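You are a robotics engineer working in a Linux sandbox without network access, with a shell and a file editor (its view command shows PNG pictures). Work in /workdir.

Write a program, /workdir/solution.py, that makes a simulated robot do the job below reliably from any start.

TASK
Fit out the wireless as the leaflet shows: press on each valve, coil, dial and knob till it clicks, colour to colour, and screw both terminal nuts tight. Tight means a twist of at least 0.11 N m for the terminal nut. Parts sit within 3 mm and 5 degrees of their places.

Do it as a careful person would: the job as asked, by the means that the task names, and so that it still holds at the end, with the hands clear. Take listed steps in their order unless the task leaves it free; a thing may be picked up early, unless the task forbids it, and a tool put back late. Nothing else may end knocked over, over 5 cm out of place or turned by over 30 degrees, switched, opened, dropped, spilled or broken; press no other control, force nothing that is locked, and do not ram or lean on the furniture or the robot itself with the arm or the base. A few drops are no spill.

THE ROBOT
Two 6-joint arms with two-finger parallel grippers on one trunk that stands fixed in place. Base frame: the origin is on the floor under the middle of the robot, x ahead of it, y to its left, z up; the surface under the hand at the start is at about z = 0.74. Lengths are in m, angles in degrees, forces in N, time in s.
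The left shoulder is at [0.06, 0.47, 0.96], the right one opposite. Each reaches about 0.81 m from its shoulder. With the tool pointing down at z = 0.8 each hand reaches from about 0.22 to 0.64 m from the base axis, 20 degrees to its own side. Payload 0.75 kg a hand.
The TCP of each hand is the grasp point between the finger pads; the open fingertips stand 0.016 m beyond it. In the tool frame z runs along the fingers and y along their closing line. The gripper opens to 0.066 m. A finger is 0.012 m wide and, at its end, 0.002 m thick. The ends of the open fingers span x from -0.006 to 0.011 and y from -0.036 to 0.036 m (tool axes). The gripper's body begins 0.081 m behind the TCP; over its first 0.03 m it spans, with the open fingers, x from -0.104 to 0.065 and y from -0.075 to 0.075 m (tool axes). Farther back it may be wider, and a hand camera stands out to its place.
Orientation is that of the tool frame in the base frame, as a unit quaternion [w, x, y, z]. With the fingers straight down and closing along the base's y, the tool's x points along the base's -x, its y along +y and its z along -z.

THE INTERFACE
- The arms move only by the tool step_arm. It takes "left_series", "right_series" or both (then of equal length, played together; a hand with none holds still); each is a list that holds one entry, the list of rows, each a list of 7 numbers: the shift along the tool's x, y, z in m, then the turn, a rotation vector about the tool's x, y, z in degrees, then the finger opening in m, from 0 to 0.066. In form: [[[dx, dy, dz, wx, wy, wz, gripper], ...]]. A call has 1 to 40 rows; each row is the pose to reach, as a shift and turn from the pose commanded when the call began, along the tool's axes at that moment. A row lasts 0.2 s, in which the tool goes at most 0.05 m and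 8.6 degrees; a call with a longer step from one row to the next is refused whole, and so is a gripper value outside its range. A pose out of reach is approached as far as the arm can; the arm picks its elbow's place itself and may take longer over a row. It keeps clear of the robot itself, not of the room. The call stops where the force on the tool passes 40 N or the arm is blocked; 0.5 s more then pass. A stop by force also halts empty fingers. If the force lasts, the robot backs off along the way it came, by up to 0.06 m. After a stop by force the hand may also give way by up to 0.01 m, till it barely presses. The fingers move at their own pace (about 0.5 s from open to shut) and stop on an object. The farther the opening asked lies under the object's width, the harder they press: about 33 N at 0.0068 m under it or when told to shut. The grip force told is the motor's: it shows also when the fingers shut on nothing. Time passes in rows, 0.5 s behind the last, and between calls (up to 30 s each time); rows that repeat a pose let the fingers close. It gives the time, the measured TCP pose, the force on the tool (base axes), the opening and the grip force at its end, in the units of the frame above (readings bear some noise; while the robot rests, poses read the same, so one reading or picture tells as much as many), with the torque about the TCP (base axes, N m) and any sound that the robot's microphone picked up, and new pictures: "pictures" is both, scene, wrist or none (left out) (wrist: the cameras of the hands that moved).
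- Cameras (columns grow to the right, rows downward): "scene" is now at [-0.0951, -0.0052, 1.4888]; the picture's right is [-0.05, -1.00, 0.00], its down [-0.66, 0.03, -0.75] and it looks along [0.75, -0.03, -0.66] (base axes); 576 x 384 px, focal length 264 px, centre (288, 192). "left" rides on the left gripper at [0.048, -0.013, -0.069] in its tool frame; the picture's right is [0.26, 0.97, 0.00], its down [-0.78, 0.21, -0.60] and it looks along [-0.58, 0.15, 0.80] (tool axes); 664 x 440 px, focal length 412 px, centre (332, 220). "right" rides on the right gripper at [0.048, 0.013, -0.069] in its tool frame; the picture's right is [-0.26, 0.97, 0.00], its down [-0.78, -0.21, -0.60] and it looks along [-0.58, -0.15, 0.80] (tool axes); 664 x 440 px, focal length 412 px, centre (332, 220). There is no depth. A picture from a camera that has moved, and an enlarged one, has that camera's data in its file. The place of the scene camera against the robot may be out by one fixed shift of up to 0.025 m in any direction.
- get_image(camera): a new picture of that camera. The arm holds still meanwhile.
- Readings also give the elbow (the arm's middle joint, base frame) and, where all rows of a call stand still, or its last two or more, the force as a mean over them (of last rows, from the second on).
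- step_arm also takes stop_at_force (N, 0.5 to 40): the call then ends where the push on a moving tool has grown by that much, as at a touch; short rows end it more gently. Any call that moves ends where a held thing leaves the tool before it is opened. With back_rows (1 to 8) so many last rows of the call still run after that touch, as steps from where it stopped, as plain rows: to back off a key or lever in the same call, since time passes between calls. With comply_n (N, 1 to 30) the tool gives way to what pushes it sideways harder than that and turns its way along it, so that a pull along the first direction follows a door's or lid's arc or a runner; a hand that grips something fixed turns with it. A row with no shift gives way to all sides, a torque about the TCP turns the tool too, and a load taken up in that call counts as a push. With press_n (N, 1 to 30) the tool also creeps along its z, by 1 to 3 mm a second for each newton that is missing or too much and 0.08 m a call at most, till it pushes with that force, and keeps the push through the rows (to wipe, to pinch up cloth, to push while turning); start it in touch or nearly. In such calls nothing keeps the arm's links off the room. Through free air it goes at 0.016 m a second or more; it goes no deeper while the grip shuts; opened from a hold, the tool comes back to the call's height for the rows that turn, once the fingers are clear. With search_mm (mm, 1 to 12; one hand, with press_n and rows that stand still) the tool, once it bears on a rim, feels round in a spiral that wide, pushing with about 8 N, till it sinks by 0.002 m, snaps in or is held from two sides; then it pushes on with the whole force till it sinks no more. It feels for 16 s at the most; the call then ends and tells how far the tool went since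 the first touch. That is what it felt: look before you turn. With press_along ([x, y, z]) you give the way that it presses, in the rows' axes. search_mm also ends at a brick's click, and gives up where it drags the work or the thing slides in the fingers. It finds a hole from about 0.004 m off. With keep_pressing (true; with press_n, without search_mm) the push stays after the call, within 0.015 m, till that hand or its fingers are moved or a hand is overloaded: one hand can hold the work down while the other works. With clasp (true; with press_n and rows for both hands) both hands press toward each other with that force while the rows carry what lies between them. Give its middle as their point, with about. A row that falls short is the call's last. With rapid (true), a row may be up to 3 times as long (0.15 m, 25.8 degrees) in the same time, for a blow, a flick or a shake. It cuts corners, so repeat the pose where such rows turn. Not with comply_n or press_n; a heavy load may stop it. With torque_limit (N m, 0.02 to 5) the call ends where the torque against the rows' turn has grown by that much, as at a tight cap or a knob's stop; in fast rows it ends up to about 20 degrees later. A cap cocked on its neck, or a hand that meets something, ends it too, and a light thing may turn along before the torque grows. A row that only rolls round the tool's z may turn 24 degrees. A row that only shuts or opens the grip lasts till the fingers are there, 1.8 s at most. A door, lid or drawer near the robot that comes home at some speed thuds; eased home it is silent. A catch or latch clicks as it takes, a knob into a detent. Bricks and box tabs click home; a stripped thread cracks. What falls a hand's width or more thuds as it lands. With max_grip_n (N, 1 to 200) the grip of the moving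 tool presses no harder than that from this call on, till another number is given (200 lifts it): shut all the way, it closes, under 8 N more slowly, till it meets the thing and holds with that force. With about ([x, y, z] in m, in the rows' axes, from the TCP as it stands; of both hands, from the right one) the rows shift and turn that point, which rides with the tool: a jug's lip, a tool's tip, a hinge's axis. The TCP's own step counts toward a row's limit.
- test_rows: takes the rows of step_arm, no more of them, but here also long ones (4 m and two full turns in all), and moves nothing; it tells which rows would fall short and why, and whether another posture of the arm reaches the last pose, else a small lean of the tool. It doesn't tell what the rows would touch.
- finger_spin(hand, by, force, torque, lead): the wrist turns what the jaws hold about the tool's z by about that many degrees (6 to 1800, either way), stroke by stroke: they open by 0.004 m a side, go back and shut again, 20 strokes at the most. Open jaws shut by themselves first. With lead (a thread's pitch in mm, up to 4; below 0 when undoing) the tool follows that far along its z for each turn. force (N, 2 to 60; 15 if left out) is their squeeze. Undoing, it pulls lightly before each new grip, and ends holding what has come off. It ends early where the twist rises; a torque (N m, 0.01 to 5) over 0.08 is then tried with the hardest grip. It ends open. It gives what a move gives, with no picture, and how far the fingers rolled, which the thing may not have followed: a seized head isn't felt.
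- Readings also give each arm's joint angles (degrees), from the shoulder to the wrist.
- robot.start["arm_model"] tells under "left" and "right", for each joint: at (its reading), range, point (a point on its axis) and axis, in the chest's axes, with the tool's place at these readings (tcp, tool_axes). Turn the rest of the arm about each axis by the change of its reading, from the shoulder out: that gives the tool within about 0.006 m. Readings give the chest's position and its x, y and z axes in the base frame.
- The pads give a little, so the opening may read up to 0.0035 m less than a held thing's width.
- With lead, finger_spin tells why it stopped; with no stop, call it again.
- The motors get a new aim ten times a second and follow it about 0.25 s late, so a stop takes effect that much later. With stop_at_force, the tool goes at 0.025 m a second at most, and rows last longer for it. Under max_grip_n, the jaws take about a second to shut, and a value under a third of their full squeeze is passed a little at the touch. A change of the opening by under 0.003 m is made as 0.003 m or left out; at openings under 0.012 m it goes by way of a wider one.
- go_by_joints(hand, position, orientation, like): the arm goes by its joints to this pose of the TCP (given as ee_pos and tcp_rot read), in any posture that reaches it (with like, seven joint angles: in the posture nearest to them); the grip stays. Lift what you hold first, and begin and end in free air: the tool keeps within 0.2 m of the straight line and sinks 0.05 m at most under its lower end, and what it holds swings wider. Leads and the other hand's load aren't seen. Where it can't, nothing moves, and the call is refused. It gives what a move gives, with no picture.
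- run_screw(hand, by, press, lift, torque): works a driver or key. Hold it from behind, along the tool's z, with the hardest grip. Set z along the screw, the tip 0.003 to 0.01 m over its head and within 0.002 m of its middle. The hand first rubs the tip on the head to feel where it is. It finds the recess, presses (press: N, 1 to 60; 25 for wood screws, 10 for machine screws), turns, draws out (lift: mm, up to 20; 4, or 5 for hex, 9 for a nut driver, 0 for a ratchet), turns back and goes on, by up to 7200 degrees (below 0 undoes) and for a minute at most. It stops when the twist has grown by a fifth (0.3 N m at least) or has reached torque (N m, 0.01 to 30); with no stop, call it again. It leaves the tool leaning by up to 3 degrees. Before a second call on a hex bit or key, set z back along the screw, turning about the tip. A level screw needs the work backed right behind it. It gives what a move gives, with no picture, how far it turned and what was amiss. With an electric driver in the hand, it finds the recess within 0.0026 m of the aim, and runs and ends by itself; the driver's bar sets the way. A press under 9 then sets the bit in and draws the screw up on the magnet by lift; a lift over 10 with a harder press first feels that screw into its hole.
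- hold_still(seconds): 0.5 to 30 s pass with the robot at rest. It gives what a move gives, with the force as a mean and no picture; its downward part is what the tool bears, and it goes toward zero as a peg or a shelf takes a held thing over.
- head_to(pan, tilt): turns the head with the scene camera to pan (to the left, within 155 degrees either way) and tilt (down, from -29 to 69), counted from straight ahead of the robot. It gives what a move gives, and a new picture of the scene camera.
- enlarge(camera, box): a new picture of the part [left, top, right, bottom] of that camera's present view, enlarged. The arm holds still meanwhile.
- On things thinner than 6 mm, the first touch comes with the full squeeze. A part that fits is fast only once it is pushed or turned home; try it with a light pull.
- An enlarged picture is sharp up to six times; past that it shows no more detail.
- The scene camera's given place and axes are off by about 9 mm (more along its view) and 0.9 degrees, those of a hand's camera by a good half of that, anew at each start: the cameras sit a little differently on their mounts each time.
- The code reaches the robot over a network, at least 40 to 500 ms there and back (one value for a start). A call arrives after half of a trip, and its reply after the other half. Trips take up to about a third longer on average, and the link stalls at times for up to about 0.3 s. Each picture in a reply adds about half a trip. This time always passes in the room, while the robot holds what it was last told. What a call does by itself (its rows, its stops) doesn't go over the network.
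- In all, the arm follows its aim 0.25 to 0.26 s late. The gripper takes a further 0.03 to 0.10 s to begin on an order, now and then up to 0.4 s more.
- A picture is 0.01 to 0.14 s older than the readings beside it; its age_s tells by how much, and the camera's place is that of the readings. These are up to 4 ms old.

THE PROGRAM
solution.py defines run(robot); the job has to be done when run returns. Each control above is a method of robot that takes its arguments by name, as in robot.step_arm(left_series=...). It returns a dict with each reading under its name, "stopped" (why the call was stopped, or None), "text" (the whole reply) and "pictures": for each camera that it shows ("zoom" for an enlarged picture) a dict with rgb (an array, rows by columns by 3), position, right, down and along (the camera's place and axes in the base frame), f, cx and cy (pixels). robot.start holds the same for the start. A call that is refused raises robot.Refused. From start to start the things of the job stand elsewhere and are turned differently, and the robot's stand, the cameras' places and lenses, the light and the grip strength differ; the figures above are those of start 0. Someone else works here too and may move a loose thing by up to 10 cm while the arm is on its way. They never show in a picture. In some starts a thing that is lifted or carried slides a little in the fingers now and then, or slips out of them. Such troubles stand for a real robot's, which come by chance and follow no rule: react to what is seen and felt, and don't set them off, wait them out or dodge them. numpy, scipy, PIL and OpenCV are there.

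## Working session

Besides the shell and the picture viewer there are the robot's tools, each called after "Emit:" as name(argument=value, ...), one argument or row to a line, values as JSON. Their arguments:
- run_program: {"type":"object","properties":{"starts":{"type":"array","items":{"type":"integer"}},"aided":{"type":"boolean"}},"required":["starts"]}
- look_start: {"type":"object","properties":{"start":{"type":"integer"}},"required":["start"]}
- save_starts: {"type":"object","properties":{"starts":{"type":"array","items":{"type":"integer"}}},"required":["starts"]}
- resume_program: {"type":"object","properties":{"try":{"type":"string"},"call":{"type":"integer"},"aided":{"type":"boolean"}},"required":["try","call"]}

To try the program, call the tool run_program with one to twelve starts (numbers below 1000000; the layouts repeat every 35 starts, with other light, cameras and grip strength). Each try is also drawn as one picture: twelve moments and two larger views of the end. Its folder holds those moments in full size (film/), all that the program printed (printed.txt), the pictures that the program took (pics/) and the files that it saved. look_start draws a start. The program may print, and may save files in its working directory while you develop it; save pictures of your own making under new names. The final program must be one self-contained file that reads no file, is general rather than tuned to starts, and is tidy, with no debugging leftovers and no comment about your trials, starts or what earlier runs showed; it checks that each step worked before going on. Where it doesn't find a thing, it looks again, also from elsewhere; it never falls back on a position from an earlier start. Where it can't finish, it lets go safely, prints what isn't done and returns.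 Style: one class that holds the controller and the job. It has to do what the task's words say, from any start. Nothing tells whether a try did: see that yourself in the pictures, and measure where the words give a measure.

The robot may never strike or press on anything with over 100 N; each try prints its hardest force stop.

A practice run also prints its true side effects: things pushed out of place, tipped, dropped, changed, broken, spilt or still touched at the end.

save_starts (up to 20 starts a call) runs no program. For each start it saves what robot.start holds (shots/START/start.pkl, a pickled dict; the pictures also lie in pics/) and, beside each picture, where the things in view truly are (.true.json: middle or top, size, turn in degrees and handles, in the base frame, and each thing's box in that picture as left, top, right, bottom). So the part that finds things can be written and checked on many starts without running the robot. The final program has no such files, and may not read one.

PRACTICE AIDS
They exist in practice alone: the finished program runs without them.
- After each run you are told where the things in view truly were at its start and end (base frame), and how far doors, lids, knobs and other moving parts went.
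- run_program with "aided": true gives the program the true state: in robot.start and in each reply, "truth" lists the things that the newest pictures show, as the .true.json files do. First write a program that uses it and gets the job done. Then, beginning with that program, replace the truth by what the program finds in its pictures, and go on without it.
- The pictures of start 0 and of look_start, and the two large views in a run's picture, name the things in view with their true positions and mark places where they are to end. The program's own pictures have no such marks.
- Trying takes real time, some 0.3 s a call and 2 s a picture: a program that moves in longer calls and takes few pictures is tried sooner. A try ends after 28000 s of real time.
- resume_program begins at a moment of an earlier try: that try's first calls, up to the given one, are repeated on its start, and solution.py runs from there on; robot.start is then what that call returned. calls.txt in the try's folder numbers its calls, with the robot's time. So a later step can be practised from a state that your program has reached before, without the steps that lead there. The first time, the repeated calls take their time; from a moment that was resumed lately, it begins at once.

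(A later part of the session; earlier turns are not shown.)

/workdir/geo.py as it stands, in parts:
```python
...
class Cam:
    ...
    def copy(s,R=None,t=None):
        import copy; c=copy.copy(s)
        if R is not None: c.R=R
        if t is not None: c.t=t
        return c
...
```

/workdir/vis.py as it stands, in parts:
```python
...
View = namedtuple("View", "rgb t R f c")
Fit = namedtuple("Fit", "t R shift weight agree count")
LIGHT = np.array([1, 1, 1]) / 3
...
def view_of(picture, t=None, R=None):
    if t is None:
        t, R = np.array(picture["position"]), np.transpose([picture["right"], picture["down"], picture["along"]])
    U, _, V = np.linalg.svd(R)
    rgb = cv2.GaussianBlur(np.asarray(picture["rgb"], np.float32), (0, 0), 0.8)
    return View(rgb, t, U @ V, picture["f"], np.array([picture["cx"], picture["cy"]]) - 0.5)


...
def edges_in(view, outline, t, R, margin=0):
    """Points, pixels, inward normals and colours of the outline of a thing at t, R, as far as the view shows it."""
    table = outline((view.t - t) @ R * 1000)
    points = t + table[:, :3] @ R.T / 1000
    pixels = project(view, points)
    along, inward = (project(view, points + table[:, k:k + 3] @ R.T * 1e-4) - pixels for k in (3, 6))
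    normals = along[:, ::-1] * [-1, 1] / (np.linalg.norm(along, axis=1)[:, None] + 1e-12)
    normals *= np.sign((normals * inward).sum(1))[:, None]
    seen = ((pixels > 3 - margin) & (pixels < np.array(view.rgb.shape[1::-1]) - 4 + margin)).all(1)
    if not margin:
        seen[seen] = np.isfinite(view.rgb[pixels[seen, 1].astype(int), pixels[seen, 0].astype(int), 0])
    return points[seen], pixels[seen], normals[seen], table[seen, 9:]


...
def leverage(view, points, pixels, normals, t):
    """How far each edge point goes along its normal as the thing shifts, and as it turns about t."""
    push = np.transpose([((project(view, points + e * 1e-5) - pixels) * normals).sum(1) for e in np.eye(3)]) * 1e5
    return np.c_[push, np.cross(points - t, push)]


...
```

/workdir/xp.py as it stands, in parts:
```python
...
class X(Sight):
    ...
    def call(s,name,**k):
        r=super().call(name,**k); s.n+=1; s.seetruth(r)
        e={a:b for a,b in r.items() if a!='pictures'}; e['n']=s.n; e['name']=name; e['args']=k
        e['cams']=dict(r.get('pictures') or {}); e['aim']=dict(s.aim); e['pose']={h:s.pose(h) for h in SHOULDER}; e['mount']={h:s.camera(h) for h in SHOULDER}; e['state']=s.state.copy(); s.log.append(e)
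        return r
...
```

Emit:
resume_program(
  try="015_start10",
  call=32,
  aided=true,
)

```text
start 10: the program ran to its end; ended at 158 s after 50 calls; force stops 0; side effects: wireless nut0 is still touched; picture: runs/017_start10/film.png
truly, at the start (base frame, m): valve wireless middle [0.593, -0.027, 0.776], turned -86.0 degrees; red valve middle [0.554, -0.4, 0.784], turned -103.0 degrees; yellow valve middle [0.675, -0.288, 0.784], turned -107.0 degrees; green valve middle [0.585, -0.273, 0.784], turned -67.0 degrees; blue valve middle [0.623, -0.354, 0.784], turned -113.0 degrees; orange coil middle [0.654, 0.221, 0.777], turned -83.0 degrees; purple coil middle [0.721, 0.328, 0.77], turned -85.0 degrees; large brown dial middle [0.535, 0.239, 0.752], turned -75.0 degrees; large brown dial middle [0.47, 0.341, 0.752], turned -116.0 degrees; small cream knob middle [0.434, -0.194, 0.749], turned -104.0 degrees; small cream knob middle [0.499, -0.263, 0.749], turned -80.0 degrees; small cream knob middle [0.484, -0.439, 0.749], turned -89.0 degrees; small cream knob middle [0.465, 0.26, 0.749], turned -56.0 degrees; terminal nut middle [0.386, 0.185, 0.748], turned -65.0 degrees; terminal nut middle [0.568, 0.385, 0.748], turned -101.0 degrees
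truly, at the end (base frame, m): valve wireless middle [0.592, -0.027, 0.776], turned -86.0 degrees; red valve middle [0.554, -0.4, 0.784], turned -103.0 degrees; yellow valve middle [0.675, -0.288, 0.784], turned -107.0 degrees; green valve middle [0.585, -0.273, 0.784], turned -67.0 degrees; blue valve middle [0.623, -0.354, 0.784], turned -113.0 degrees; orange coil middle [0.654, 0.221, 0.777], turned -83.0 degrees; purple coil middle [0.721, 0.328, 0.77], turned -85.0 degrees; large brown dial middle [0.535, 0.239, 0.752], turned -75.0 degrees; large brown dial middle [0.47, 0.341, 0.752], turned -116.0 degrees; small cream knob middle [0.434, -0.194, 0.749], turned -104.0 degrees; small cream knob middle [0.499, -0.263, 0.749], turned -80.0 degrees; small cream knob middle [0.484, -0.439, 0.749], turned -89.0 degrees; small cream knob middle [0.465, 0.26, 0.749], turned -56.0 degrees; terminal nut middle [0.542, -0.166, 0.808], turned -104.0 degrees; terminal nut middle [0.568, 0.385, 0.748], turned -101.0 degrees; leaflet middle [0.848, -0.006, 0.873], turned -86.0 degrees
0 start q6 -2.1 est [ 0.4 -1.  16.9] z 0.806 yaw -104.0 0 F [-14.8, -10.0, 5.1] Tz 0.0 w 0.0241 
2 back q6 -134.6 est [-1.4  1.3 11.6] z 0.806 yaw -104.0 0 F [-8.8, -5.3, 1.3] Tz -0.02 w 0.0363 
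4 turn q6 134.1 est [ 0.3 -2.3 10.6] z 0.805 yaw -9.0 0 F [0.1, -0.8, 3.9] Tz 0.06 w 0.0248 
8 turn q6 134.3 est [-0.  -2.6  9.4] z 0.805 yaw 88.0 0 F [-6.9, -6.1, 0.9] Tz 0.02 w 0.0244 
12 turn q6 134.4 est [ 0.1 -2.6  8.1] z 0.804 yaw 180.0 0 F [-8.9, -6.8, 0.0] Tz 0.04 w 0.0244 
16 turn q6 134.3 est [-0.3 -3.   8.2] z 0.803 yaw -89.0 0 F [-11.5, -8.3, -0.6] Tz 0.06 w 0.0244 
20 turn q6 134.2 est [ 0.1 -2.2  8.6] z 0.802 yaw 1.0 0 F [-7.5, -5.8, 0.4] Tz 0.05 w 0.0244 
24 turn q6 134.4 est [ 0.1 -2.7  7.3] z 0.802 yaw 91.0 0 F [6.2, 3.1, 4.4] Tz 0.04 w 0.0244 
28 turn q6 134.9 est [-0.7 -3.1  6.6] z 0.801 yaw -179.0 0 F [7.0, 3.1, 2.6] Tz 0.03 w 0.0244 
32 turn q6 134.0 est [-0.7 -2.4  5.5] z 0.8 yaw -88.0 0 F [5.9, 3.5, 1.3] Tz 0.15 w 0.0244 
36 turn q6 -128.4 est [-1.4 -0.3  6.9] z 0.8 yaw -96.0 0 F [-10.8, -6.4, 0.8] Tz -0.17 w 0.0244 stopped in row 2 (right hand): the torque grew by the amount asked; the commanded pose is now the me
37 more q6 -128.2 est [-1.4 -0.3  6.9] z 0.8 yaw -97.0 0 F [9.7, 5.0, 1.0] Tz 0.22 w 0.0244 
38 more q6 -125.6 est [-1.3 -0.3  6.8] z 0.8 yaw -99.0 0 F [18.2, 11.5, 4.6] Tz 0.22 w 0.0244 
39 more q6 -122.2 est [-1.3 -0.2  6.9] z 0.8 yaw -102.0 0 F [3.6, 1.5, 0.7] Tz 0.19 w 0.0244 
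40 more q6 -119.7 est [-1.2 -0.1  6.8] z 0.8 yaw -104.0 0 F [19.6, 12.4, 2.6] Tz 0.29 w 0.0244 
41 more q6 -117.4 est [-1.4  0.   7. ] z 0.8 yaw -104.0 0 F [8.4, 3.7, 2.5] Tz 0.41 w 0.0244 
42 more q6 -114.5 est [-1.4  0.1  7. ] z 0.8 yaw -104.0 0 F [2.2, 1.3, 0.4] Tz 0.41 w 0.0248 
43 more q6 -110.8 est [-1.4  0.2  7. ] z 0.8 yaw -104.0 0 F [-13.1, -9.5, 0.2] Tz 0.36 w 0.0248 
44 more q6 -107.6 est [-0.9 -0.2  7. ] z 0.8 yaw -104.0 0 F [14.2, 9.3, 2.8] Tz 0.31 w 0.0248 
45 more q6 -104.1 est [-1.4  0.3  7. ] z 0.8 yaw -104.0 0 F [7.8, 4.3, 0.1] Tz 0.25 w 0.0248 
46 more q6 -101.2 est [-1.8  0.7  7.1] z 0.8 yaw -104.0 0 F [-13.9, -8.8, -0.4] Tz 0.21 w 0.0248 
47 more q6 -97.5 est [-2.3  1.6  7. ] z 0.8 yaw -104.0 0 F [-0.1, 0.2, 0.6] Tz 0.09 w 0.0244 
48 more q6 -94.9 est [-2.3  1.8  7. ] z 0.8 yaw -104.0 0 F [4.9, 3.3, -0.7] Tz 0.08 w 0.0244 
49 more q6 -92.0 est [-2.2  2.1  7. ] z 0.8 yaw -104.0 0 F [4.2, 3.4, 0.3] Tz 0.21 w 0.0244 
50 more q6 -90.0 est [-2.3  2.3  7.2] z 0.8 yaw -104.0 0 F [-16.9, -10.0, 0.4] Tz 0.37 w 0.0244
```

```bash
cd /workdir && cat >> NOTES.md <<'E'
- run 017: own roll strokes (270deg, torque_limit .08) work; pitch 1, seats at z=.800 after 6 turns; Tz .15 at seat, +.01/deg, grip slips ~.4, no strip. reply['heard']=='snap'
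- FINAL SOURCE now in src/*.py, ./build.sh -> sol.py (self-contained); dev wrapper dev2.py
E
mkdir -p src && cat > src/a_arm.py <<'E'
"""Fits out the valve wireless in the leaflet's order: nuts, knobs, dials, coils, valves.

Everything is found by fitting outlines to the edges in the pictures. A Kalman filter keeps track of the
arms' joint errors, the hand cameras, the wireless and the part in the hand. Lengths are in metres and
angles in radians, but outlines, pillars and places on the wireless are drawn in millimetres.
"""
from collections import namedtuple
from functools import partial

import cv2
import numpy as np
from scipy.spatial.transform import Rotation

# ---------------------------------------------------------------- the arms

TABLE = 0.74
UP = np.array([0.0, 0.0, 1.0])
SIDE = {"left": 1, "right": -1}
OTHER = {"left": "right", "right": "left"}
SHOULDER = {hand: np.array([0.06, 0.47 * side, 0.96]) for hand, side in SIDE.items()}
UPPER_ARM, FOREARM, HAND = np.array([0.05955, 0.0, 0.3]), 0.3, 0.19974
STRAIGHTEST = np.radians(21)
STIFFNESS = np.degrees([2.5, 2.9, 2.9, 0.6, 0.65, 0.2])
LEVEL_MOVES = np.array([[1, 0, 0], [0, 1, 0], [0, 0, 1], [0, 0, 0], [0, -1, -1], [0, 0, 0.0]])
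ROLL = np.eye(6)[5]
WIDEST = 0.066


def turn(axis, angle):
    c, s = np.cos(angle), np.sin(angle)
    i, j = (axis + 1) % 3, (axis + 2) % 3
    R = np.eye(3)
    R[i, i] = R[j, j] = c
    R[j, i], R[i, j] = s, -s
    return R


def exp(v):
    return cv2.Rodrigues(np.array(v, float))[0]


def log(R):
    return Rotation.from_matrix(R).as_rotvec()


def azimuth(v):
    return np.arctan2(v[1], v[0])


def half_turns_off(angle):
    """The angle less the nearest whole number of half turns."""
    return (angle + np.pi / 2) % np.pi - np.pi / 2


def tool_axes(heading, lean):
    """A tool frame that points down, leaning by lean towards heading, with the camera below."""
    return turn(2, heading) @ turn(1, np.pi - lean)


def forward(hand, q):
    """TCP position, tool axes and the 6 x 6 Jacobian at joint angles q."""
    p, R, axes, points = SHOULDER[hand], np.eye(3), [], []
    links = (None, UPPER_ARM, FOREARM * UP, None, None, HAND * UP)
    for axis, angle, link in zip((2, 1, 1, 2, 1, 2), q, links):
        R = R @ turn(axis, angle)
        axes.append(R[:, axis])
        points.append(p)
        if link is not None:
            p = p + R @ link
    return p, R, np.r_[np.cross(axes, p - np.array(points)).T, np.transpose(axes)]


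def carried(lever):
    """Maps a shift and turn at one point to the shift and turn that they bring about at lever from it."""
    M = np.eye(6)
    M[:3, 3:] = np.cross(np.eye(3), lever).T
    return M


def seed(hand, p, R):
    """Closed-form joint angles for a tool pose, with the elbow up and the forearm rolled as little as may be."""
    w = p - HAND * R[:, 2] - SHOULDER[hand]
    a, b, crook = np.linalg.norm(UPPER_ARM), FOREARM, np.arctan2(UPPER_ARM[0], UPPER_ARM[2])
    bend = np.arccos(np.clip((w @ w - a * a - b * b) / (2 * a * b), -1, 0.98))
    raised = np.arctan2(np.hypot(w[0], w[1]), w[2]) - np.arctan2(b * np.sin(bend), a + b * np.cos(bend))
    M = (turn(2, azimuth(w)) @ turn(1, raised + bend)).T @ R
    side = 1.0 if M[0, 2] >= 0 else -1.0
    roll = azimuth(side * M[:, 2]) * min(1.0, np.hypot(M[0, 2], M[1, 2]) / 0.1)
    pitch = side * np.arccos(np.clip(M[2, 2], -1, 1))
    M = (turn(2, roll) @ turn(1, pitch)).T @ M
    return np.array([azimuth(w), raised - crook, bend + crook, roll, pitch, azimuth(M[:, 0])])


def inverse(hand, p, R, tip=np.zeros(3), firm=1.0, near=None):
    """Joint angles that put the point tip of the tool at p and turn the tool to R.

    firm weighs the heading about the vertical, which a round part leaves nearly free.
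    """
    q = seed(hand, p - R @ tip, R) if near is None else near.copy()
    forearm_roll, up = q[3], R.T @ UP
    for _ in range(30):
        at, axes, J = forward(hand, q)
        J = carried(axes @ tip) @ J
        level = np.cross(axes @ up, UP)
        spin = log(R @ (exp(level) @ axes).T)[2]
        weights = np.array([1, 1, 1, 0.1, 0.1, 0.03 * firm, 0.001])
        A = np.r_[J, [np.eye(6)[3]]] * weights[:, None]
        miss = np.r_[p - at - axes @ tip, level[:2], spin, forearm_roll - q[3]] * weights
        step = np.linalg.solve(A.T @ A + 1e-7 * np.eye(6), A.T @ miss)
        q += step / max(1.0, np.abs(step).max() / 0.2)
        q[2] = max(q[2], STRAIGHTEST)
        if np.abs(step).max() < 1e-5:
            break
    return q


def shifted(hand, q, p):
    """The posture q with its TCP brought to p by waist, shoulder and elbow, while the tool keeps its lean."""
    for _ in range(6):
        at, _, J = forward(hand, q)
        if np.linalg.norm(p - at) < 2e-5:
            break
        A = J[:3] @ LEVEL_MOVES
        step = np.linalg.solve(A.T @ A + 1e-4 * np.eye(3), A.T @ (p - at))
        step[2] = max(step[2], STRAIGHTEST - q[2])
        q = q + LEVEL_MOVES @ step
    return q


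def between(hand, q0, q1, step):
    """Postures along a straight line of the TCP from q0 to q1, at most step apart."""
    (p0, R0, _), (p1, R1, _) = forward(hand, q0), forward(hand, q1)
    swing = max(np.linalg.norm(log(R1 @ R0.T)), np.abs(q1 - q0).max() * 0.7)
    n = int(max(1, np.ceil(np.linalg.norm(p1 - p0) / step), np.ceil(swing / (3.2 * step))))
    return [shifted(hand, q0 + k * (q1 - q0), p0 + k * (p1 - p0)) for k in np.arange(1, n + 1) / n]


def friction(hand, q):
    """By how much each joint's aim has to lead it before it moves."""
    reach = np.linalg.norm((forward(hand, q)[0] - SHOULDER[hand])[:2])
    return np.radians([0.15, 0.25 + reach, 0.45, 0.15, 0.2, 0.12])


def lattice(xs, ys, zs):
    return np.array(np.meshgrid(xs, ys, zs)).reshape(3, -1).T


def hand_points(hand, opening):
    """Points on the skin of the hand, in the tool frame."""
    finger = [lattice(np.linspace(-1.5 - 0.37 * d, 8.3 + 0.2 * d, 3), [0.1 * d, min(2 + 0.44 * d, 36)], [16 - d])
              for d in (0, 8, 17, 27, 38, 50, 64, 80)]
    finger = np.vstack(finger) + [0, opening * 500, 0]
    rail = lattice([-35, 0, 30], np.linspace(-76, 76, 9), [-81, -112])
    camera = lattice([45, 65], -SIDE[hand] * np.array([5, 24]), [-70, -92])
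    bracket = lattice([-104, -70], [-25, 0, 25], [-81, -125])
    wrist = lattice([-36, 0, 36], [-36, 0, 36], [-140, -170, -200, -235])
    return np.vstack([finger, finger * [1, -1, 1], rail, camera, bracket, wrist]) / 1000


E
cat > src/b_vis.py <<'E'
# ---------------------------------------------------------------- fitting outlines to pictures

View = namedtuple("View", "rgb t R f c fields")
Fit = namedtuple("Fit", "t R shift weight agree count")
MOUNT = {hand: (np.array([0.0478, -0.0129 * side, -0.0693]),
                np.array([[0.2558 * side, -0.7758, -0.5767], [0.9667, 0.2055 * side, 0.1524 * side], [0.0, -0.5965, 0.8026]]))
         for hand, side in SIDE.items()}
LIGHT, DARK, ANY = (0.33, 0.33, 0.33), (-0.33, -0.33, -0.33), (0, 0, 0)


def view_of(picture, t=None, R=None):
    if t is None:
        t, R = np.array(picture["position"]), np.transpose([picture["right"], picture["down"], picture["along"]])
    U, _, V = np.linalg.svd(R)
    rgb = cv2.GaussianBlur(np.asarray(picture["rgb"], np.float32), (0, 0), 0.8)
    return View(rgb, t, U @ V, picture["f"], np.array([picture["cx"], picture["cy"]]) - 0.5, {})


def project(view, points):
    seen = (points - view.t) @ view.R
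    return view.c + view.f * seen[..., :2] / np.maximum(seen[..., 2:], 1e-3)


def inside(view, pixels, margin=0):
    return ((pixels > 3 - margin) & (pixels < np.array(view.rgb.shape[1::-1]) - 4 + margin)).all(-1)


def sample(view, pixels):
    x, y = np.float32(pixels).reshape(-1, pixels.shape[-2], 2).transpose(2, 0, 1)
    return cv2.remap(view.rgb, x, y, cv2.INTER_LINEAR, borderMode=cv2.BORDER_REPLICATE).reshape(*pixels.shape[:-1], 3)


def blinded(view, hulls):
    """The view without what lies behind each of these clouds of points."""
    rgb = view.rgb.copy()
    for points in hulls:
        points = points[(points - view.t) @ view.R[:, 2] > 0.01]
        if len(points) > 2:
            cv2.fillConvexPoly(rgb, cv2.convexHull(np.int32(project(view, points))), (np.nan,) * 3)
    return view._replace(rgb=rgb, fields={})


def spread(mm, degrees):
    """The covariance of a shift and a turn."""
    return np.diag(np.r_[np.ones(3) * mm / 1000, np.ones(3) * np.radians(degrees)] ** 2)


def edges_in(view, outline, t, R, margin=0):
    """Points, pixels, inward normals and colours of the outline of a thing at t, R, as far as the view shows it."""
    table = outline((view.t - t) @ R * 1000)
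    points = t + table[:, :3] @ R.T / 1000
    pixels = project(view, points)
    along, inward = (project(view, points + table[:, k:k + 3] @ R.T * 1e-4) - pixels for k in (3, 6))
    normals = along[:, ::-1] * [-1, 1] / (np.linalg.norm(along, axis=1)[:, None] + 1e-12)
    normals *= np.sign((normals * inward).sum(1))[:, None]
    seen = inside(view, pixels, margin)
    if not margin:
        seen[seen] = np.isfinite(view.rgb[pixels[seen, 1].astype(int), pixels[seen, 0].astype(int), 0])
    return points[seen], pixels[seen], normals[seen], table[seen, 9:]


def leverage(view, points, pixels, normals, t):
    """How far each edge point goes along its normal as the thing shifts, and as it turns about t."""
    push = np.transpose([((project(view, points + e * 1e-5) - pixels) * normals).sum(1) for e in np.eye(3)]) * 1e5
    return np.c_[push, np.cross(points - t, push)]


def slope_field(view, colour, cell):
    """The ways in which a colour rises across the picture, at every cell-th pixel and within a blank border."""
    if (colour, cell) not in view.fields:
        level = cv2.GaussianBlur(view.rgb @ np.float32(colour if any(colour) else LIGHT), (0, 0), cell * 0.7)
        slopes = np.nan_to_num(np.stack(np.gradient(level[::cell, ::cell], axis=(1, 0)), 2))
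        slopes /= np.linalg.norm(slopes, axis=2)[..., None] + 5
        view.fields[colour, cell] = np.pad(slopes, [(100, 100), (100, 100), (0, 0)])
    return view.fields[colour, cell]


def vote(view, outline, t, R, doubt, reach, trials=np.zeros((1, 6))):
    """Slide the outline over the picture by up to reach pixels; gives the votes for the best shift and turn, and that."""
    cell = int(max(2, np.ceil(reach / 24)))
    r, best = int(np.ceil(reach / cell)), (0.0, np.zeros(6))
    for x in trials:
        points, pixels, normals, colours = edges_in(view, outline, t + x[:3], exp(x[3:]) @ R, r * cell)
        votes = np.zeros((2 * r + 1, 2 * r + 1), np.float32)
        corners = np.round(pixels / cell).astype(int) + 100 - r
        for (u, v), normal, colour in zip(corners, np.float32(normals), map(tuple, colours)):
            match = slope_field(view, colour, cell)[v:v + 2 * r + 1, u:u + 2 * r + 1] @ normal
            match = np.maximum(match, 0 if any(colour) else -match)
            votes += match * match * match
        if votes.max() > best[0]:
            slide = np.array(np.unravel_index(votes.argmax(), votes.shape)[::-1]) - r
            J = leverage(view, points, pixels, normals, t + x[:3]) / cell
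            best = votes.max(), x + np.linalg.solve(J.T @ J + np.linalg.inv(doubt), J.T @ (normals @ slide))
    return best


def colour_steps(view, pixels, normals, colours, span):
    """Offsets and weights of the steps in colour within span pixels to either side of each edge point."""
    k = np.arange(-span - 2, span + 3)
    profile = sample(view, pixels[:, None] + k[:, None] * normals[:, None])
    change = np.nan_to_num(profile[:, 2:] - profile[:, :-2]) / 2
    slope = np.where(colours.any(1)[:, None], (change * colours[:, None]).sum(2), np.linalg.norm(change, axis=2) / 2)
    a, b, c = slope[:, :-2], slope[:, 1:-1], slope[:, 2:]
    peak = (b > a) & (b >= c) & (b > 1.5)
    offsets = k[2:-2] + np.where(peak, 0.5 * (a - c) / np.minimum(a - 2 * b + c, -1e-6), 0)
    return offsets, peak * b**2 / (b**2 + 25) * (b / np.maximum(b.max(1, keepdims=True), 1e-3)) ** 2


def align(sights, t0, R0, doubt, start=np.zeros(6), spans=(12, 8, 5, 4, 4)):
    """Fit a thing's pose to its edges in (view, outline) pairs; doubt is the covariance of its shift and turn."""
    x, firm = start, np.linalg.inv(doubt)
    for span in spans:
        t, R, found = t0 + x[:3], exp(x[3:]) @ R0, []
        for view, outline in sights:
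            points, pixels, normals, colours = edges_in(view, outline, t, R)
            if len(points):
                found.append((leverage(view, points, pixels, normals, t), *colour_steps(view, pixels, normals, colours, span)))
        if not found:
            return Fit(t0, R0, np.zeros(6), np.zeros((6, 6)), 0.0, 0)
        J, offsets, weights = map(np.concatenate, zip(*found))
        step = np.zeros(6)
        for width in np.geomspace(span / 2, max(span / 6, 0.9), 8):
            share = weights * np.exp(-0.5 * ((offsets - (J @ step)[:, None]) / width) ** 2)
            total = share.sum(1)
            w = total / (total + 0.15)
            weight = J.T @ (J * w[:, None]) / width**2
            pull = J.T @ (w * (share * offsets).sum(1) / (total + 1e-9)) / width**2
            step = np.linalg.solve(weight + firm, pull - firm @ x)
        x = x + step
    return Fit(t0 + x[:3], exp(x[3:]) @ R0, x, weight, w.mean(), len(w))


def locate(view, outline, t, R, doubt):
    """Fit a thing's pose from as far off as its doubt allows."""
    points, pixels, normals, _ = edges_in(view, outline, t, R, 30)
    if len(points) < 15:
        return Fit(t, R, np.zeros(6), np.zeros((6, 6)), 0.0, 0)
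    J = leverage(view, points, pixels, normals, t)
    blur = np.sqrt(((J @ doubt) * J).sum(1).mean())
    fits = [align([(view, outline)], t, R, doubt)]
    if blur > 3:
        roll = np.r_[np.cross(view.R[:, 2], t - points.mean(0)), view.R[:, 2]]
        wide = min(4.0, 2 * np.degrees(np.sqrt(roll[3:] @ doubt[3:, 3:] @ roll[3:])) // 1.5)
        trials = np.outer(np.radians(1.5) * np.arange(-wide, wide + 1), roll)
        fits.append(align([(view, outline)], t, R, doubt, vote(view, outline, t, R, doubt, min(96, 4 * blur), trials)[1]))
    return max(fits, key=lambda fit: fit.agree * np.sqrt(fit.count))


E
python3 - <<'E'
s=open('/workdir/shapes.py').read()
open('/workdir/src/c_shapes.py','w').write('''# ---------------------------------------------------------------- what the things look like
# An outline is a table of edge points: place, tangent, the way inward, and the colour that rises inward.

RED, YELLOW, GREEN, BLUE = (1, -0.5, -0.5), (0.5, 0.5, -1), (-0.7, 1, -0.3), (-0.8, -0.2, 1)
ORANGE, PURPLE, BRASS, WOOD = (0.8, 0, -0.8), (0.3, -1, 0.7), (0.7, 0.3, -1), (1, -0.4, -0.6)
AXIS = (0, 0)
PANEL = 56.0
COLUMNS = (-35, 23, 81, 139)
SOCKETS = {colour: (x, 62) for colour, x in zip((RED, YELLOW, GREEN, BLUE), COLUMNS)}
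PATCHES = {ORANGE: (-148, 62), PURPLE: (-96, 62)}
KNOB_SPINDLES = [(x, 10) for x in COLUMNS]
DIAL_SPINDLES = [(-128, -48), (-45, -48)]
POSTS = [(60, -60), (135, -60)]


def line(a, b, inward, colour, n):
    a, b = np.array(a, float), np.array(b, float)
    points = a + np.outer(np.arange(n) + 0.5, b - a) / n
    return np.c_[points, np.tile([*(b - a) / np.linalg.norm(b - a), *inward, *colour], (n, 1))]


def arc(centre, z, r, colour, n, middle=0.0, half=np.pi):
    a = middle + half * ((2 * np.arange(n) + 1) / n - 1)
    out = np.c_[np.cos(a), np.sin(a), 0 * a]
    return np.c_[[*centre, z] + r * out, np.cross(UP, out), -out, np.tile(colour, (n, 1))]


def near_arc(centre, z, r, eye, colour, n, half=1.3):
    return arc(centre, z, r, colour, n, azimuth(eye[:2] - centre), half)


def far_arc(centre, z, r, eye, colour, n, half=np.pi / 2):
    return arc(centre, z, r, colour, n, azimuth(centre - eye[:2]), half)


def flanks(centre, r0, z0, r1, z1, eye, colour, n):
    """The two lines along which an upright cone or cylinder is seen against its ground."""
    away, slope = eye - [*centre, z0], (r1 - r0) / (z1 - z0)
    half = np.arccos(np.clip((r0 + slope * away[2]) / (np.hypot(*away[:2]) + 1e-6), -1, 1))
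    outs = [turn(2, azimuth(away) + a)[:, 0] for a in (half, -half)]
    return np.vstack([line([*centre, z0] + r0 * e, [*centre, z1] + r1 * e, -e, colour, n) for e in outs])


def unhidden(table, eye, pillars):
    """The edge points that no pillar (x, y, radius, foot, top) hides from the eye."""
    x, y, r, foot, top = np.transpose(pillars)[..., None]
    sight = eye - table[:, :3]
    low, high = np.sort(np.clip((np.array([foot, top]) - table[:, 2]) / (sight[:, 2] + 1e-9), 0, 1), axis=0)
    dx, dy = table[:, 0] - x, table[:, 1] - y
    k = np.clip(-(dx * sight[:, 0] + dy * sight[:, 1]) / ((sight[:, :2] ** 2).sum(1) + 1e-9), low, high)
    return table[~((np.hypot(dx + k * sight[:, 0], dy + k * sight[:, 1]) < r) & (high > low)).any(0)]


def wireless_outline(eye, pillars=()):
    edges, pillars = [], list(pillars)
    for colour, at in SOCKETS.items():
        edges += [arc(at, PANEL, 24.63, colour, 36), arc(at, PANEL + 11, 15.33, DARK, 28),
                  far_arc(at, PANEL + 11, 18, eye, LIGHT, 12)]
        pillars.append((*at, 17.4, PANEL, PANEL + 10.4))
    for at in KNOB_SPINDLES + DIAL_SPINDLES:
        edges += [flanks(at, 2.8, PANEL + 1, 2.8, PANEL + 9, eye, BRASS, 4), far_arc(at, PANEL + 13, 1.7, eye, BRASS, 3, 1.0)]
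        pillars.append((*at, 2.4, PANEL, PANEL + 10))
    for at in POSTS:
        edges += [far_arc(at, PANEL + 3.85, 8.66, eye, BRASS, 12), far_arc(at, PANEL + 17.1, 2, eye, BRASS, 3, 1.0),
                  flanks(at, 2.9, PANEL + 10, 2.9, PANEL + 15, eye, BRASS, 3)]
        pillars.append((*at, 2.6, PANEL, PANEL + 15))
    for s in (1, -1):
        for colour, (x, y) in PATCHES.items():
            edges += [line([x + s * 13.7, y - 24, PANEL], [x + s * 13.7, y + 24, PANEL], [-s, 0, 0], colour, 10),
                      line([x - 13.5, y + s * 24.2, PANEL], [x + 13.5, y + s * 24.2, PANEL], [0, -s, 0], colour, 7)]
            pillars.append((x, y + s * 9.5, 2.5, PANEL, PANEL + 12))
        zx, zy = PANEL - 3.8 * (s * eye[:2] > (168, 93))
        edges += [line([s * 167.7, -92, zx], [s * 167.7, 92, zx], [s, 0, 0], WOOD, 24),
                  line([-167, s * 92.6, zy], [167, s * 92.6, zy], [0, s, 0], WOOD, 40)]
        if s * eye[0] > 180:
            edges.append(line([s * 178.2, -98, 2.8], [s * 178.2, 98, 2.8], [s, 0, 0], LIGHT, 20))
        if s * eye[1] > 105:
            edges.append(line([-173, s * 103.6, 2.8], [173, s * 103.6, 2.8], [0, s, 0], LIGHT, 30))
    return unhidden(np.vstack(edges), eye, pillars)


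def knob_outline(eye):
    return np.vstack([arc(AXIS, 19.2, 7.87, BRASS, 40), near_arc(AXIS, 0.4, 12.55, eye, ANY, 14),
                      far_arc(AXIS, 18.6, 12.25, eye, ANY, 20, 1.4), flanks(AXIS, 12.8, 1.5, 12.8, 17.5, eye, ANY, 4)])


def nut_outline(eye):
    return np.vstack([arc(AXIS, 15.9, 3.19, DARK, 24), near_arc(AXIS, 7, 12.8, eye, ANY, 14),
                      near_arc(AXIS, 16, 12.2, eye, ANY, 14), far_arc(AXIS, 15.3, 12.36, eye, ANY, 20, 1.4),
                      flanks(AXIS, 12.85, 8, 12.85, 14.5, eye, ANY, 4)])


def dial_outline(eye):
    edges = [arc(AXIS, 24.1, 10.36, BRASS, 40), near_arc(AXIS, 0.8, 28.2, eye, ANY, 30, np.pi / 2),
             far_arc(AXIS, 1.6, 28.2, eye, ANY, 24), far_arc(AXIS, 23.4, 16.2, eye, ANY, 14, 1.0)]
    return unhidden(np.vstack(edges), eye, [(0, 0, 15, 3, 22)])


def valve_outline(colour, eye):
    edges = [flanks(AXIS, 14.95, 2, 14.95, 28, eye, colour, 14), flanks(AXIS, 7.36, 47, 7.36, 64, eye, DARK, 8),
             flanks(AXIS, 14.44, 38, 18.95, 56, eye, ANY, 8)]
    if eye[2] > 8:
        edges.append(near_arc(AXIS, 0.6, 14.8, eye, colour, 20))
    if eye[2] > 38:
        edges += [far_arc(AXIS, 29.9, 14.83, eye, colour, 16, 1.3), near_arc(AXIS, 29.9, 14.83, eye, ANY, 14, 1.2)]
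    return unhidden(np.vstack(edges), eye, [(0, 0, 6.8, 44, 70), (0, 0, 2.5, 30, 44)])


def coil_outline(colour, radius, eye):
    """A wound disc across x, upright on a dark block."""
    swing, middle = turn(1, np.pi / 2), np.array([0, 0, 16.2 + radius])
    seen, r = (eye - middle) @ swing, radius - 0.7
    if abs(seen[2]) > 12:
        near = np.sign(seen[2])
        disc = [far_arc(AXIS, near * 9.25, r, seen, colour, 24, 1.4), near_arc(AXIS, -near * 9.25, r, seen, colour, 24, 1.4),
                arc(AXIS, near * 9.95, 9.5, -np.array(colour), 16)]
    else:
        disc = [near_arc(AXIS, s * 9.25, r, seen, colour, 16, 1.0) for s in (1, -1)]
        for s, rim in zip((1, -1), disc):
            rim[:, 6:9] = 0, 0, -s
    disc = np.vstack(disc + [flanks(AXIS, radius, -7, radius, 7, seen, colour, 6)])
    disc[:, :9] = (disc[:, :9].reshape(-1, 3, 3) @ swing.T).reshape(-1, 9)
    disc[:, :3] += middle
    corners = np.array([[1, 1, 1], [-1, 1, 1], [-1, -1, 1], [1, -1, 1]]) * [9.7, 17.9, 0.4]
    sides = list(zip(corners, np.roll(corners, -1, 0)))
    front = [(eye - a) @ np.cross(b - a, UP) > 0 for a, b in sides]
    block = [line(a, b, UP, ANY, 8) for (a, b), shown in zip(sides, front) if shown]
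    block += [line(a + UP, a + 12 * UP, -a * [1, 1, 0], ANY, 6) for k, a in enumerate(corners) if front[k] != front[k - 1]]
    return np.vstack([disc[disc[:, 2] > 19], *block])


def finger_outline(opening, eye):
    finger = np.vstack([line([8.2, 0.1, 16.1], [-0.2, -0.2, 15.6], [0, 1, 0], DARK, 8),
                        line([-2.2, 0.0, 13.6], [-18.1, 4.3, -29.4], [0, 1, 0], DARK, 16),
                        line([8.65, 2.0, 14.2], [15.25, 16.5, -18.8], [-1, 0, 0], DARK, 16)])
    finger[:, 1] += opening * 500
    return np.vstack([finger, finger * [1, -1, 1, 1, -1, 1, 1, -1, 1, 1, 1, 1]])


def finger_hulls(opening):
    wedge = [[-2.5, -0.8, 16.5], [9.5, -0.8, 17], [9.5, 2.5, 17], [-29, 6, -55], [16.5, 18, -20], [-29, 42, -55]]
    root = [[16.5, 18, -20], [17.5, 30, -27], [17.5, 50, -35], [10, 50, -50], [-29, 6, -55], [-29, 50, -55]]
    return [(np.array(corners) + [0, opening * 500, 0]) * [1, s, 1] / 1000 for corners in (wedge, root) for s in (1, -1)]


# A kind of part: its outline, its body as pillars (y, radius, top), its height and width at the grip, and how high
# over the panel it stands when it meets its place and when it is home.
Kind = namedtuple("Kind", "name outline pillars grip width meets home flat", defaults=[False])
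Part = namedtuple("Part", "kind t R")
Place = namedtuple("Place", "kind at")

NUT = Kind("terminal nut", nut_outline, ((0, 13, 16),), 0.0125, 0.025, 0.017, 0.004)
KNOB = Kind("knob", knob_outline, ((0, 13, 19),), 0.013, 0.025, 0.0135, 0.0005)
DIAL = Kind("dial", dial_outline, ((0, 17, 24), (0, 28.5, 5)), 0.017, 0.032, 0.0135, 0.0005)
COILS = {colour: Kind(name + " coil", partial(coil_outline, colour, r), tuple((y, 11, 16 + 2 * r) for y in np.linspace(10 - r, r - 10, 4)),
                      0.02 + r / 1000, 0.019, 0.012, 0.0, True)
         for name, colour, r in (("purple", PURPLE, 22), ("orange", ORANGE, 29))}
VALVES = {colour: Kind(name + " valve", partial(valve_outline, colour), ((0, 19.5, 88),), 0.06, 0.036, 0.011, 0.0)
          for name, colour in zip(("red", "yellow", "green", "blue"), SOCKETS)}
PLACES = ([Place(NUT, at) for at in POSTS] + [Place(KNOB, at) for at in KNOB_SPINDLES] + [Place(DIAL, at) for at in DIAL_SPINDLES[::-1]]
          + [Place(kind, PATCHES[colour]) for colour, kind in COILS.items()]
          + [Place(kind, SOCKETS[colour]) for colour, kind in VALVES.items()])


def body_of(kind):
    """Points round a part, in its own frame."""
    ring = np.array([turn(2, a)[:, 0] for a in np.arange(8) * np.pi / 4]) * 1.08
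    return np.vstack([[0, y, z] + r * ring for y, r, top in kind.pillars for z in (0, top)]) / 1000


''')
E
cat > src/d_motion.py <<'E'
# ---------------------------------------------------------------- the controller and the job

OFFSET, PLAY, CAMERA = ({hand: slice(k + 18 * i, k + 6 + 18 * i) for i, hand in enumerate(SIDE)} for k in (0, 6, 12))
WIRELESS, IN_HAND, STATES = slice(36, 39), slice(39, 45), 45
PLAY_SIZE = np.radians([0.15, 0.15, 0.2, 0.4, 0.6, 0.3])
PINCH = np.array([0.0025, 0.0, 0.008])
Grasp = namedtuple("Grasp", "cost hand pick put")


class Fitter:
    def __init__(self, robot):
        self.robot = robot
        self.reply = robot.start
        self.aim = {hand: self.joints(hand) for hand in SIDE}
        self.sag = {hand: np.zeros(6) for hand in SIDE}
        self.opening = {hand: WIDEST for hand in SIDE}
        self.last_seen = dict(self.aim)
        self.mount = dict(MOUNT)
        arm = np.r_[np.radians([1.2, 1.0, 1.2, 2.5, 2.5, 2.5]), PLAY_SIZE, [0.0007] * 3, np.radians([0.3] * 3)]
        self.state = np.zeros(STATES)
        self.doubt = np.diag(np.r_[arm, arm, np.zeros(9)] ** 2)
        self.holder = self.held = None
        self.loose, self.fitted = [], []
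        self.clicks = 0

    # ------------------------------------------------------------ moving

    def call(self, name, **args):
        reply = getattr(self.robot, name)(**args)
        if "left_ee_pos" in reply:
            self.reply = reply
        self.clicks += any(word in str(reply.get("heard")) for word in ("snap", "click"))
        return reply

    def joints(self, hand):
        """The motors' angles, sharpened by the finer reading of the tool's place."""
        q = np.radians(self.reply[hand + "_joint angles"])[[0, 1, 3, 4, 5, 6]] * np.tile([-SIDE[hand], 1, 1], 2)
        q[5] *= -SIDE[hand]
        p, _, J = forward(hand, q)
        return q + J[:3].T @ np.linalg.solve(J[:3] @ J[:3].T + 0.005 * np.eye(3), self.reply[hand + "_ee_pos"] - p)

    def joint_errors(self, hand):
        return self.state[OFFSET[hand]] + self.state[PLAY[hand]]

    def posture(self, hand):
        return self.joints(hand) + self.joint_errors(hand)

    def pose(self, hand):
        return forward(hand, self.posture(hand))[:2]

    def width(self, hand):
        return self.reply[hand + "_gripper_width"]

    def send(self, hand, aims, **options):
        """Play a list of joint aims as rows, with more of them where a step would be too long."""
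        steps = [self.aim[hand]]
        for q in aims:
            (p0, R0, _), (p1, R1, _) = forward(hand, steps[-1]), forward(hand, q)
            most = 23.0 if np.abs(q - steps[-1])[:5].max() < 1e-9 else 8.0
            n = int(max(np.linalg.norm(p1 - p0) / 0.045, np.degrees(np.linalg.norm(log(R0.T @ R1))) / most)) + 1
            steps += list(np.linspace(steps[-1], q, n + 1)[1:])
        for k in range(1, len(steps), 40):
            p0, R0, _ = forward(hand, self.aim[hand])
            poses = [forward(hand, q) for q in steps[k:k + 40]]
            rows = [np.r_[R0.T @ (p - p0), np.degrees(log(R0.T @ R)), self.opening[hand]].tolist() for p, R, _ in poses]
            reply = self.call("step_arm", **{hand + "_series": [rows]}, **options)
            if reply["stopped"]:
                self.aim[hand] = self.joints(hand)
                break
            self.aim[hand] = steps[k:k + 40][-1]
        if abs(self.aim[hand][3] - self.joints(hand)[3]) > 0.1:
            self.aim[hand] = inverse(hand, *forward(hand, self.aim[hand])[:2], near=self.joints(hand))
        return reply

    def move(self, hand, *goals, step=0.03, touch=False, **options):
        """Go through postures in straight lines, with each joint's aim leading it by its friction."""
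        last, errors = self.joints(hand), self.joint_errors(hand)
        path = [q - errors for a, b in zip((last + errors, *goals), goals) for q in between(hand, a, b, step)]
        lead, aims = self.aim[hand] - last - self.sag[hand], []
        for q in path:
            band = friction(hand, q)
            lead = np.clip(np.clip(lead, -band, band) + (q - last) * band / np.radians(0.06), -band, band)
            aims.append(q + self.sag[hand] + lead)
            last = q
        reply = self.send(hand, aims, **options)
        if not touch and not reply["stopped"]:
            lead = self.aim[hand] - self.joints(hand) - self.sag[hand]
            self.sag[hand] += lead - np.clip(lead, -band, band)
        return reply

    def set_fingers(self, hand, opening, **options):
        self.opening[hand] = float(min(opening, WIDEST))
        return self.send(hand, [self.aim[hand]] * 3, **options)

    def push(self, hand, point, newtons):
        """Bear down that much harder at a point, by winding up each joint with the torque that it takes."""
        p, _, J = forward(hand, self.posture(hand))
        wind = (carried(point - p) @ J)[2] * -newtons / STIFFNESS
        return self.send(hand, [self.aim[hand] + wind * k for k in (1 / 3, 2 / 3, 1, 1)])

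    def ease(self, hand):
        """Take all push off the joints."""
        slack = self.joints(hand) + self.sag[hand]
        return self.send(hand, [self.aim[hand] + (slack - self.aim[hand]) * k for k in (1 / 3, 2 / 3, 1)])

    # ------------------------------------------------------------ keeping clear

    def wireless(self):
        x, y, heading = self.state[WIRELESS]
        return np.array([x, y, TABLE]), turn(2, heading)

    def on_panel(self, place, height=0.0):
        """A part of the place's kind, upright at that height over the place."""
        t, R = self.wireless()
        return Part(place.kind, t + R @ [*place.at, PANEL] / 1000 + height * UP, R)

    def pillars(self, but=None):
        """All that stands on the table and the panel, but for one part or place, as rows of x, y, radius, foot, top."""
        parts = [part for part in self.loose if part is not but]
        parts += [self.on_panel(place, place.kind.home) for place in self.fitted if place is not but]
        rows = [[*(t + R[:, 1] * y / 1000)[:2], r / 1000, t[2], t[2] + top / 1000] for kind, t, R in parts for y, r, top in kind.pillars]
        for place in PLACES:
            if place not in self.fitted and place is not but:
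                t = self.on_panel(place).t
                rows.append([*t[:2], 0.018 if place.kind in VALVES.values() else 0.01, t[2], t[2] + place.kind.meets])
        return np.array(rows)

    def clearance(self, points, pillars, low=0.0):
        """The least gap between the points and anything; points under the height low may come near what lies flat."""
        t, R = self.wireless()
        over = points[points[:, 2] >= low] - t
        box = (np.abs(over @ R) - [0.18, 0.105, PANEL / 1000]).max(1)
        aside = np.hypot(points[:, :1] - pillars[:, 0], points[:, 1:2] - pillars[:, 1]) - pillars[:, 2]
        return min(over[:, 2].min(), box.min(), np.maximum(aside, points[:, 2:] - pillars[:, 4]).min())

    def skin(self, hand):
        """Points round the hand and what it holds, in the tool frame."""
        points = hand_points(hand, self.width(hand))
        if self.holder == hand:
            kind, t, R = self.in_hand()
            points = np.vstack([points, t + body_of(kind) @ R.T])
        return points

    def travel(self, hand, goal, **options):
        """Go to a posture: straight up as far as it takes to clear everything, across, and straight down."""
        ends = [(q, forward(hand, q)[0]) for q in (self.posture(hand), goal)]
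        points, pillars = self.skin(hand), self.pillars()
        for height in min(p[2] for _, p in ends) + np.arange(0, 0.25, 0.015):
            stops = [shifted(hand, q, np.r_[p[:2], max(p[2], height)]) for q, p in ends]
            poses = (forward(hand, q) for q in stops[:1] + between(hand, *stops, 0.025))
            if all(self.clearance(p + points @ R.T, pillars) > 0.022 for p, R, _ in poses):
                break
        way = [q for q, (_, p) in zip(stops, ends) if p[2] < height]
        reply = self.move(hand, *way, goal, **options)
        if reply["stopped"]:
            raise RuntimeError(f"the {hand} hand was stopped on its way")
        return reply

    def park(self, hand):
        home = np.array([0.35, 0.42 * SIDE[hand], 1.0])
        if np.linalg.norm(self.pose(hand)[0] - home) > 0.03:
            self.travel(hand, inverse(hand, home, tool_axes(0, 0.15)))

E
cat > src/e_sight.py <<'E'
    # ------------------------------------------------------------ seeing

    def camera(self, hand):
        """The place and axes of a hand's camera in the tool frame."""
        (t, R), error = self.mount[hand], self.state[CAMERA[hand]]
        return t + error[:3], exp(error[3:]) @ R

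    def in_hand(self):
        """The held part in the tool frame."""
        (kind, t, R), error = self.held, self.state[IN_HAND]
        return Part(kind, t + error[:3], exp(error[3:]) @ R)

    def carrying(self):
        """The held part in the base frame."""
        (p, axes), (kind, t, R) = self.pose(self.holder), self.in_hand()
        return Part(kind, p + axes @ t, axes @ R)

    def forget(self, block, doubt):
        self.doubt[block] = self.doubt[:, block] = 0
        self.doubt[block, block] = doubt

    def age(self, hand):
        """Let the play that was last seen in the joints fade with the way they have gone since."""
        q, k = self.joints(hand), PLAY[hand]
        keep = np.exp(-np.linalg.norm(q - self.last_seen[hand]) / 0.8 - 0.01)
        self.state[k] *= keep
        self.doubt[k] *= keep
        self.doubt[:, k] *= keep
        self.doubt[k, k] += np.diag(PLAY_SIZE**2) * (1 - keep**2)
        self.last_seen[hand] = q

    def view(self, hand, picture):
        """A hand camera's picture as a view in the base frame."""
        (p, axes), (t, R) = self.pose(hand), self.camera(hand)
        return view_of(picture, p + axes @ t, axes @ R)

    def picture(self, hand, at=None, zoom=2.0):
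        """A new picture of a hand's camera, enlarged round a point if one is given."""
        self.age(hand)
        if at is None:
            return self.call("get_image", camera=hand)["pictures"][hand]
        whole = self.view(hand, self.robot.start["pictures"][hand])
        half = np.array(whole.rgb.shape[1::-1]) / (2 * zoom)
        middle = np.clip(project(whole, at), half, (2 * zoom - 1) * half)
        return self.call("enlarge", camera=hand, box=np.r_[middle - half, middle + half].astype(int).tolist())["pictures"]["zoom"]

    def hands_in(self, hand):
        """Clouds of points that stand in the way of a hand's camera: its fingers and the other hand."""
        (p, R), (q, S) = self.pose(hand), self.pose(OTHER[hand])
        hulls = [p + hull @ R.T for hull in finger_hulls(self.width(hand))]
        far = hand_points(OTHER[hand], self.width(OTHER[hand]))
        return hulls + [q + far[pick] @ S.T for pick in (far[:, 2] > -0.07, far[:, 2] < -0.06)]

    def seeming(self, hand, t):
        """How errors in the state make a thing at t seem shifted and turned to a hand's camera."""
        p, R, J = forward(hand, self.posture(hand))
        H = np.zeros((6, STATES))
        H[:, OFFSET[hand]] = H[:, PLAY[hand]] = -carried(t - p) @ J
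        H[:, CAMERA[hand]] = -carried(t - p - R @ self.camera(hand)[0]) @ np.kron(np.eye(2), R)
        return H

    def swaying(self, t):
        """How errors in the state shift and turn the held part at t."""
        p, R, J = forward(self.holder, self.posture(self.holder))
        H = np.zeros((6, STATES))
        H[:, OFFSET[self.holder]] = H[:, PLAY[self.holder]] = carried(t - p) @ J
        H[:, IN_HAND] = np.kron(np.eye(2), R)
        return H

    def correct(self, view, outline, t, R, H, blur, least):
        """Fit an outline and take the result into the state; H tells how the state bears on the thing's pose."""
        expected = H @ self.doubt @ H.T + blur
        fit = locate(view, outline, t, R, expected * 4)
        if fit.count < 25 or fit.agree < least:
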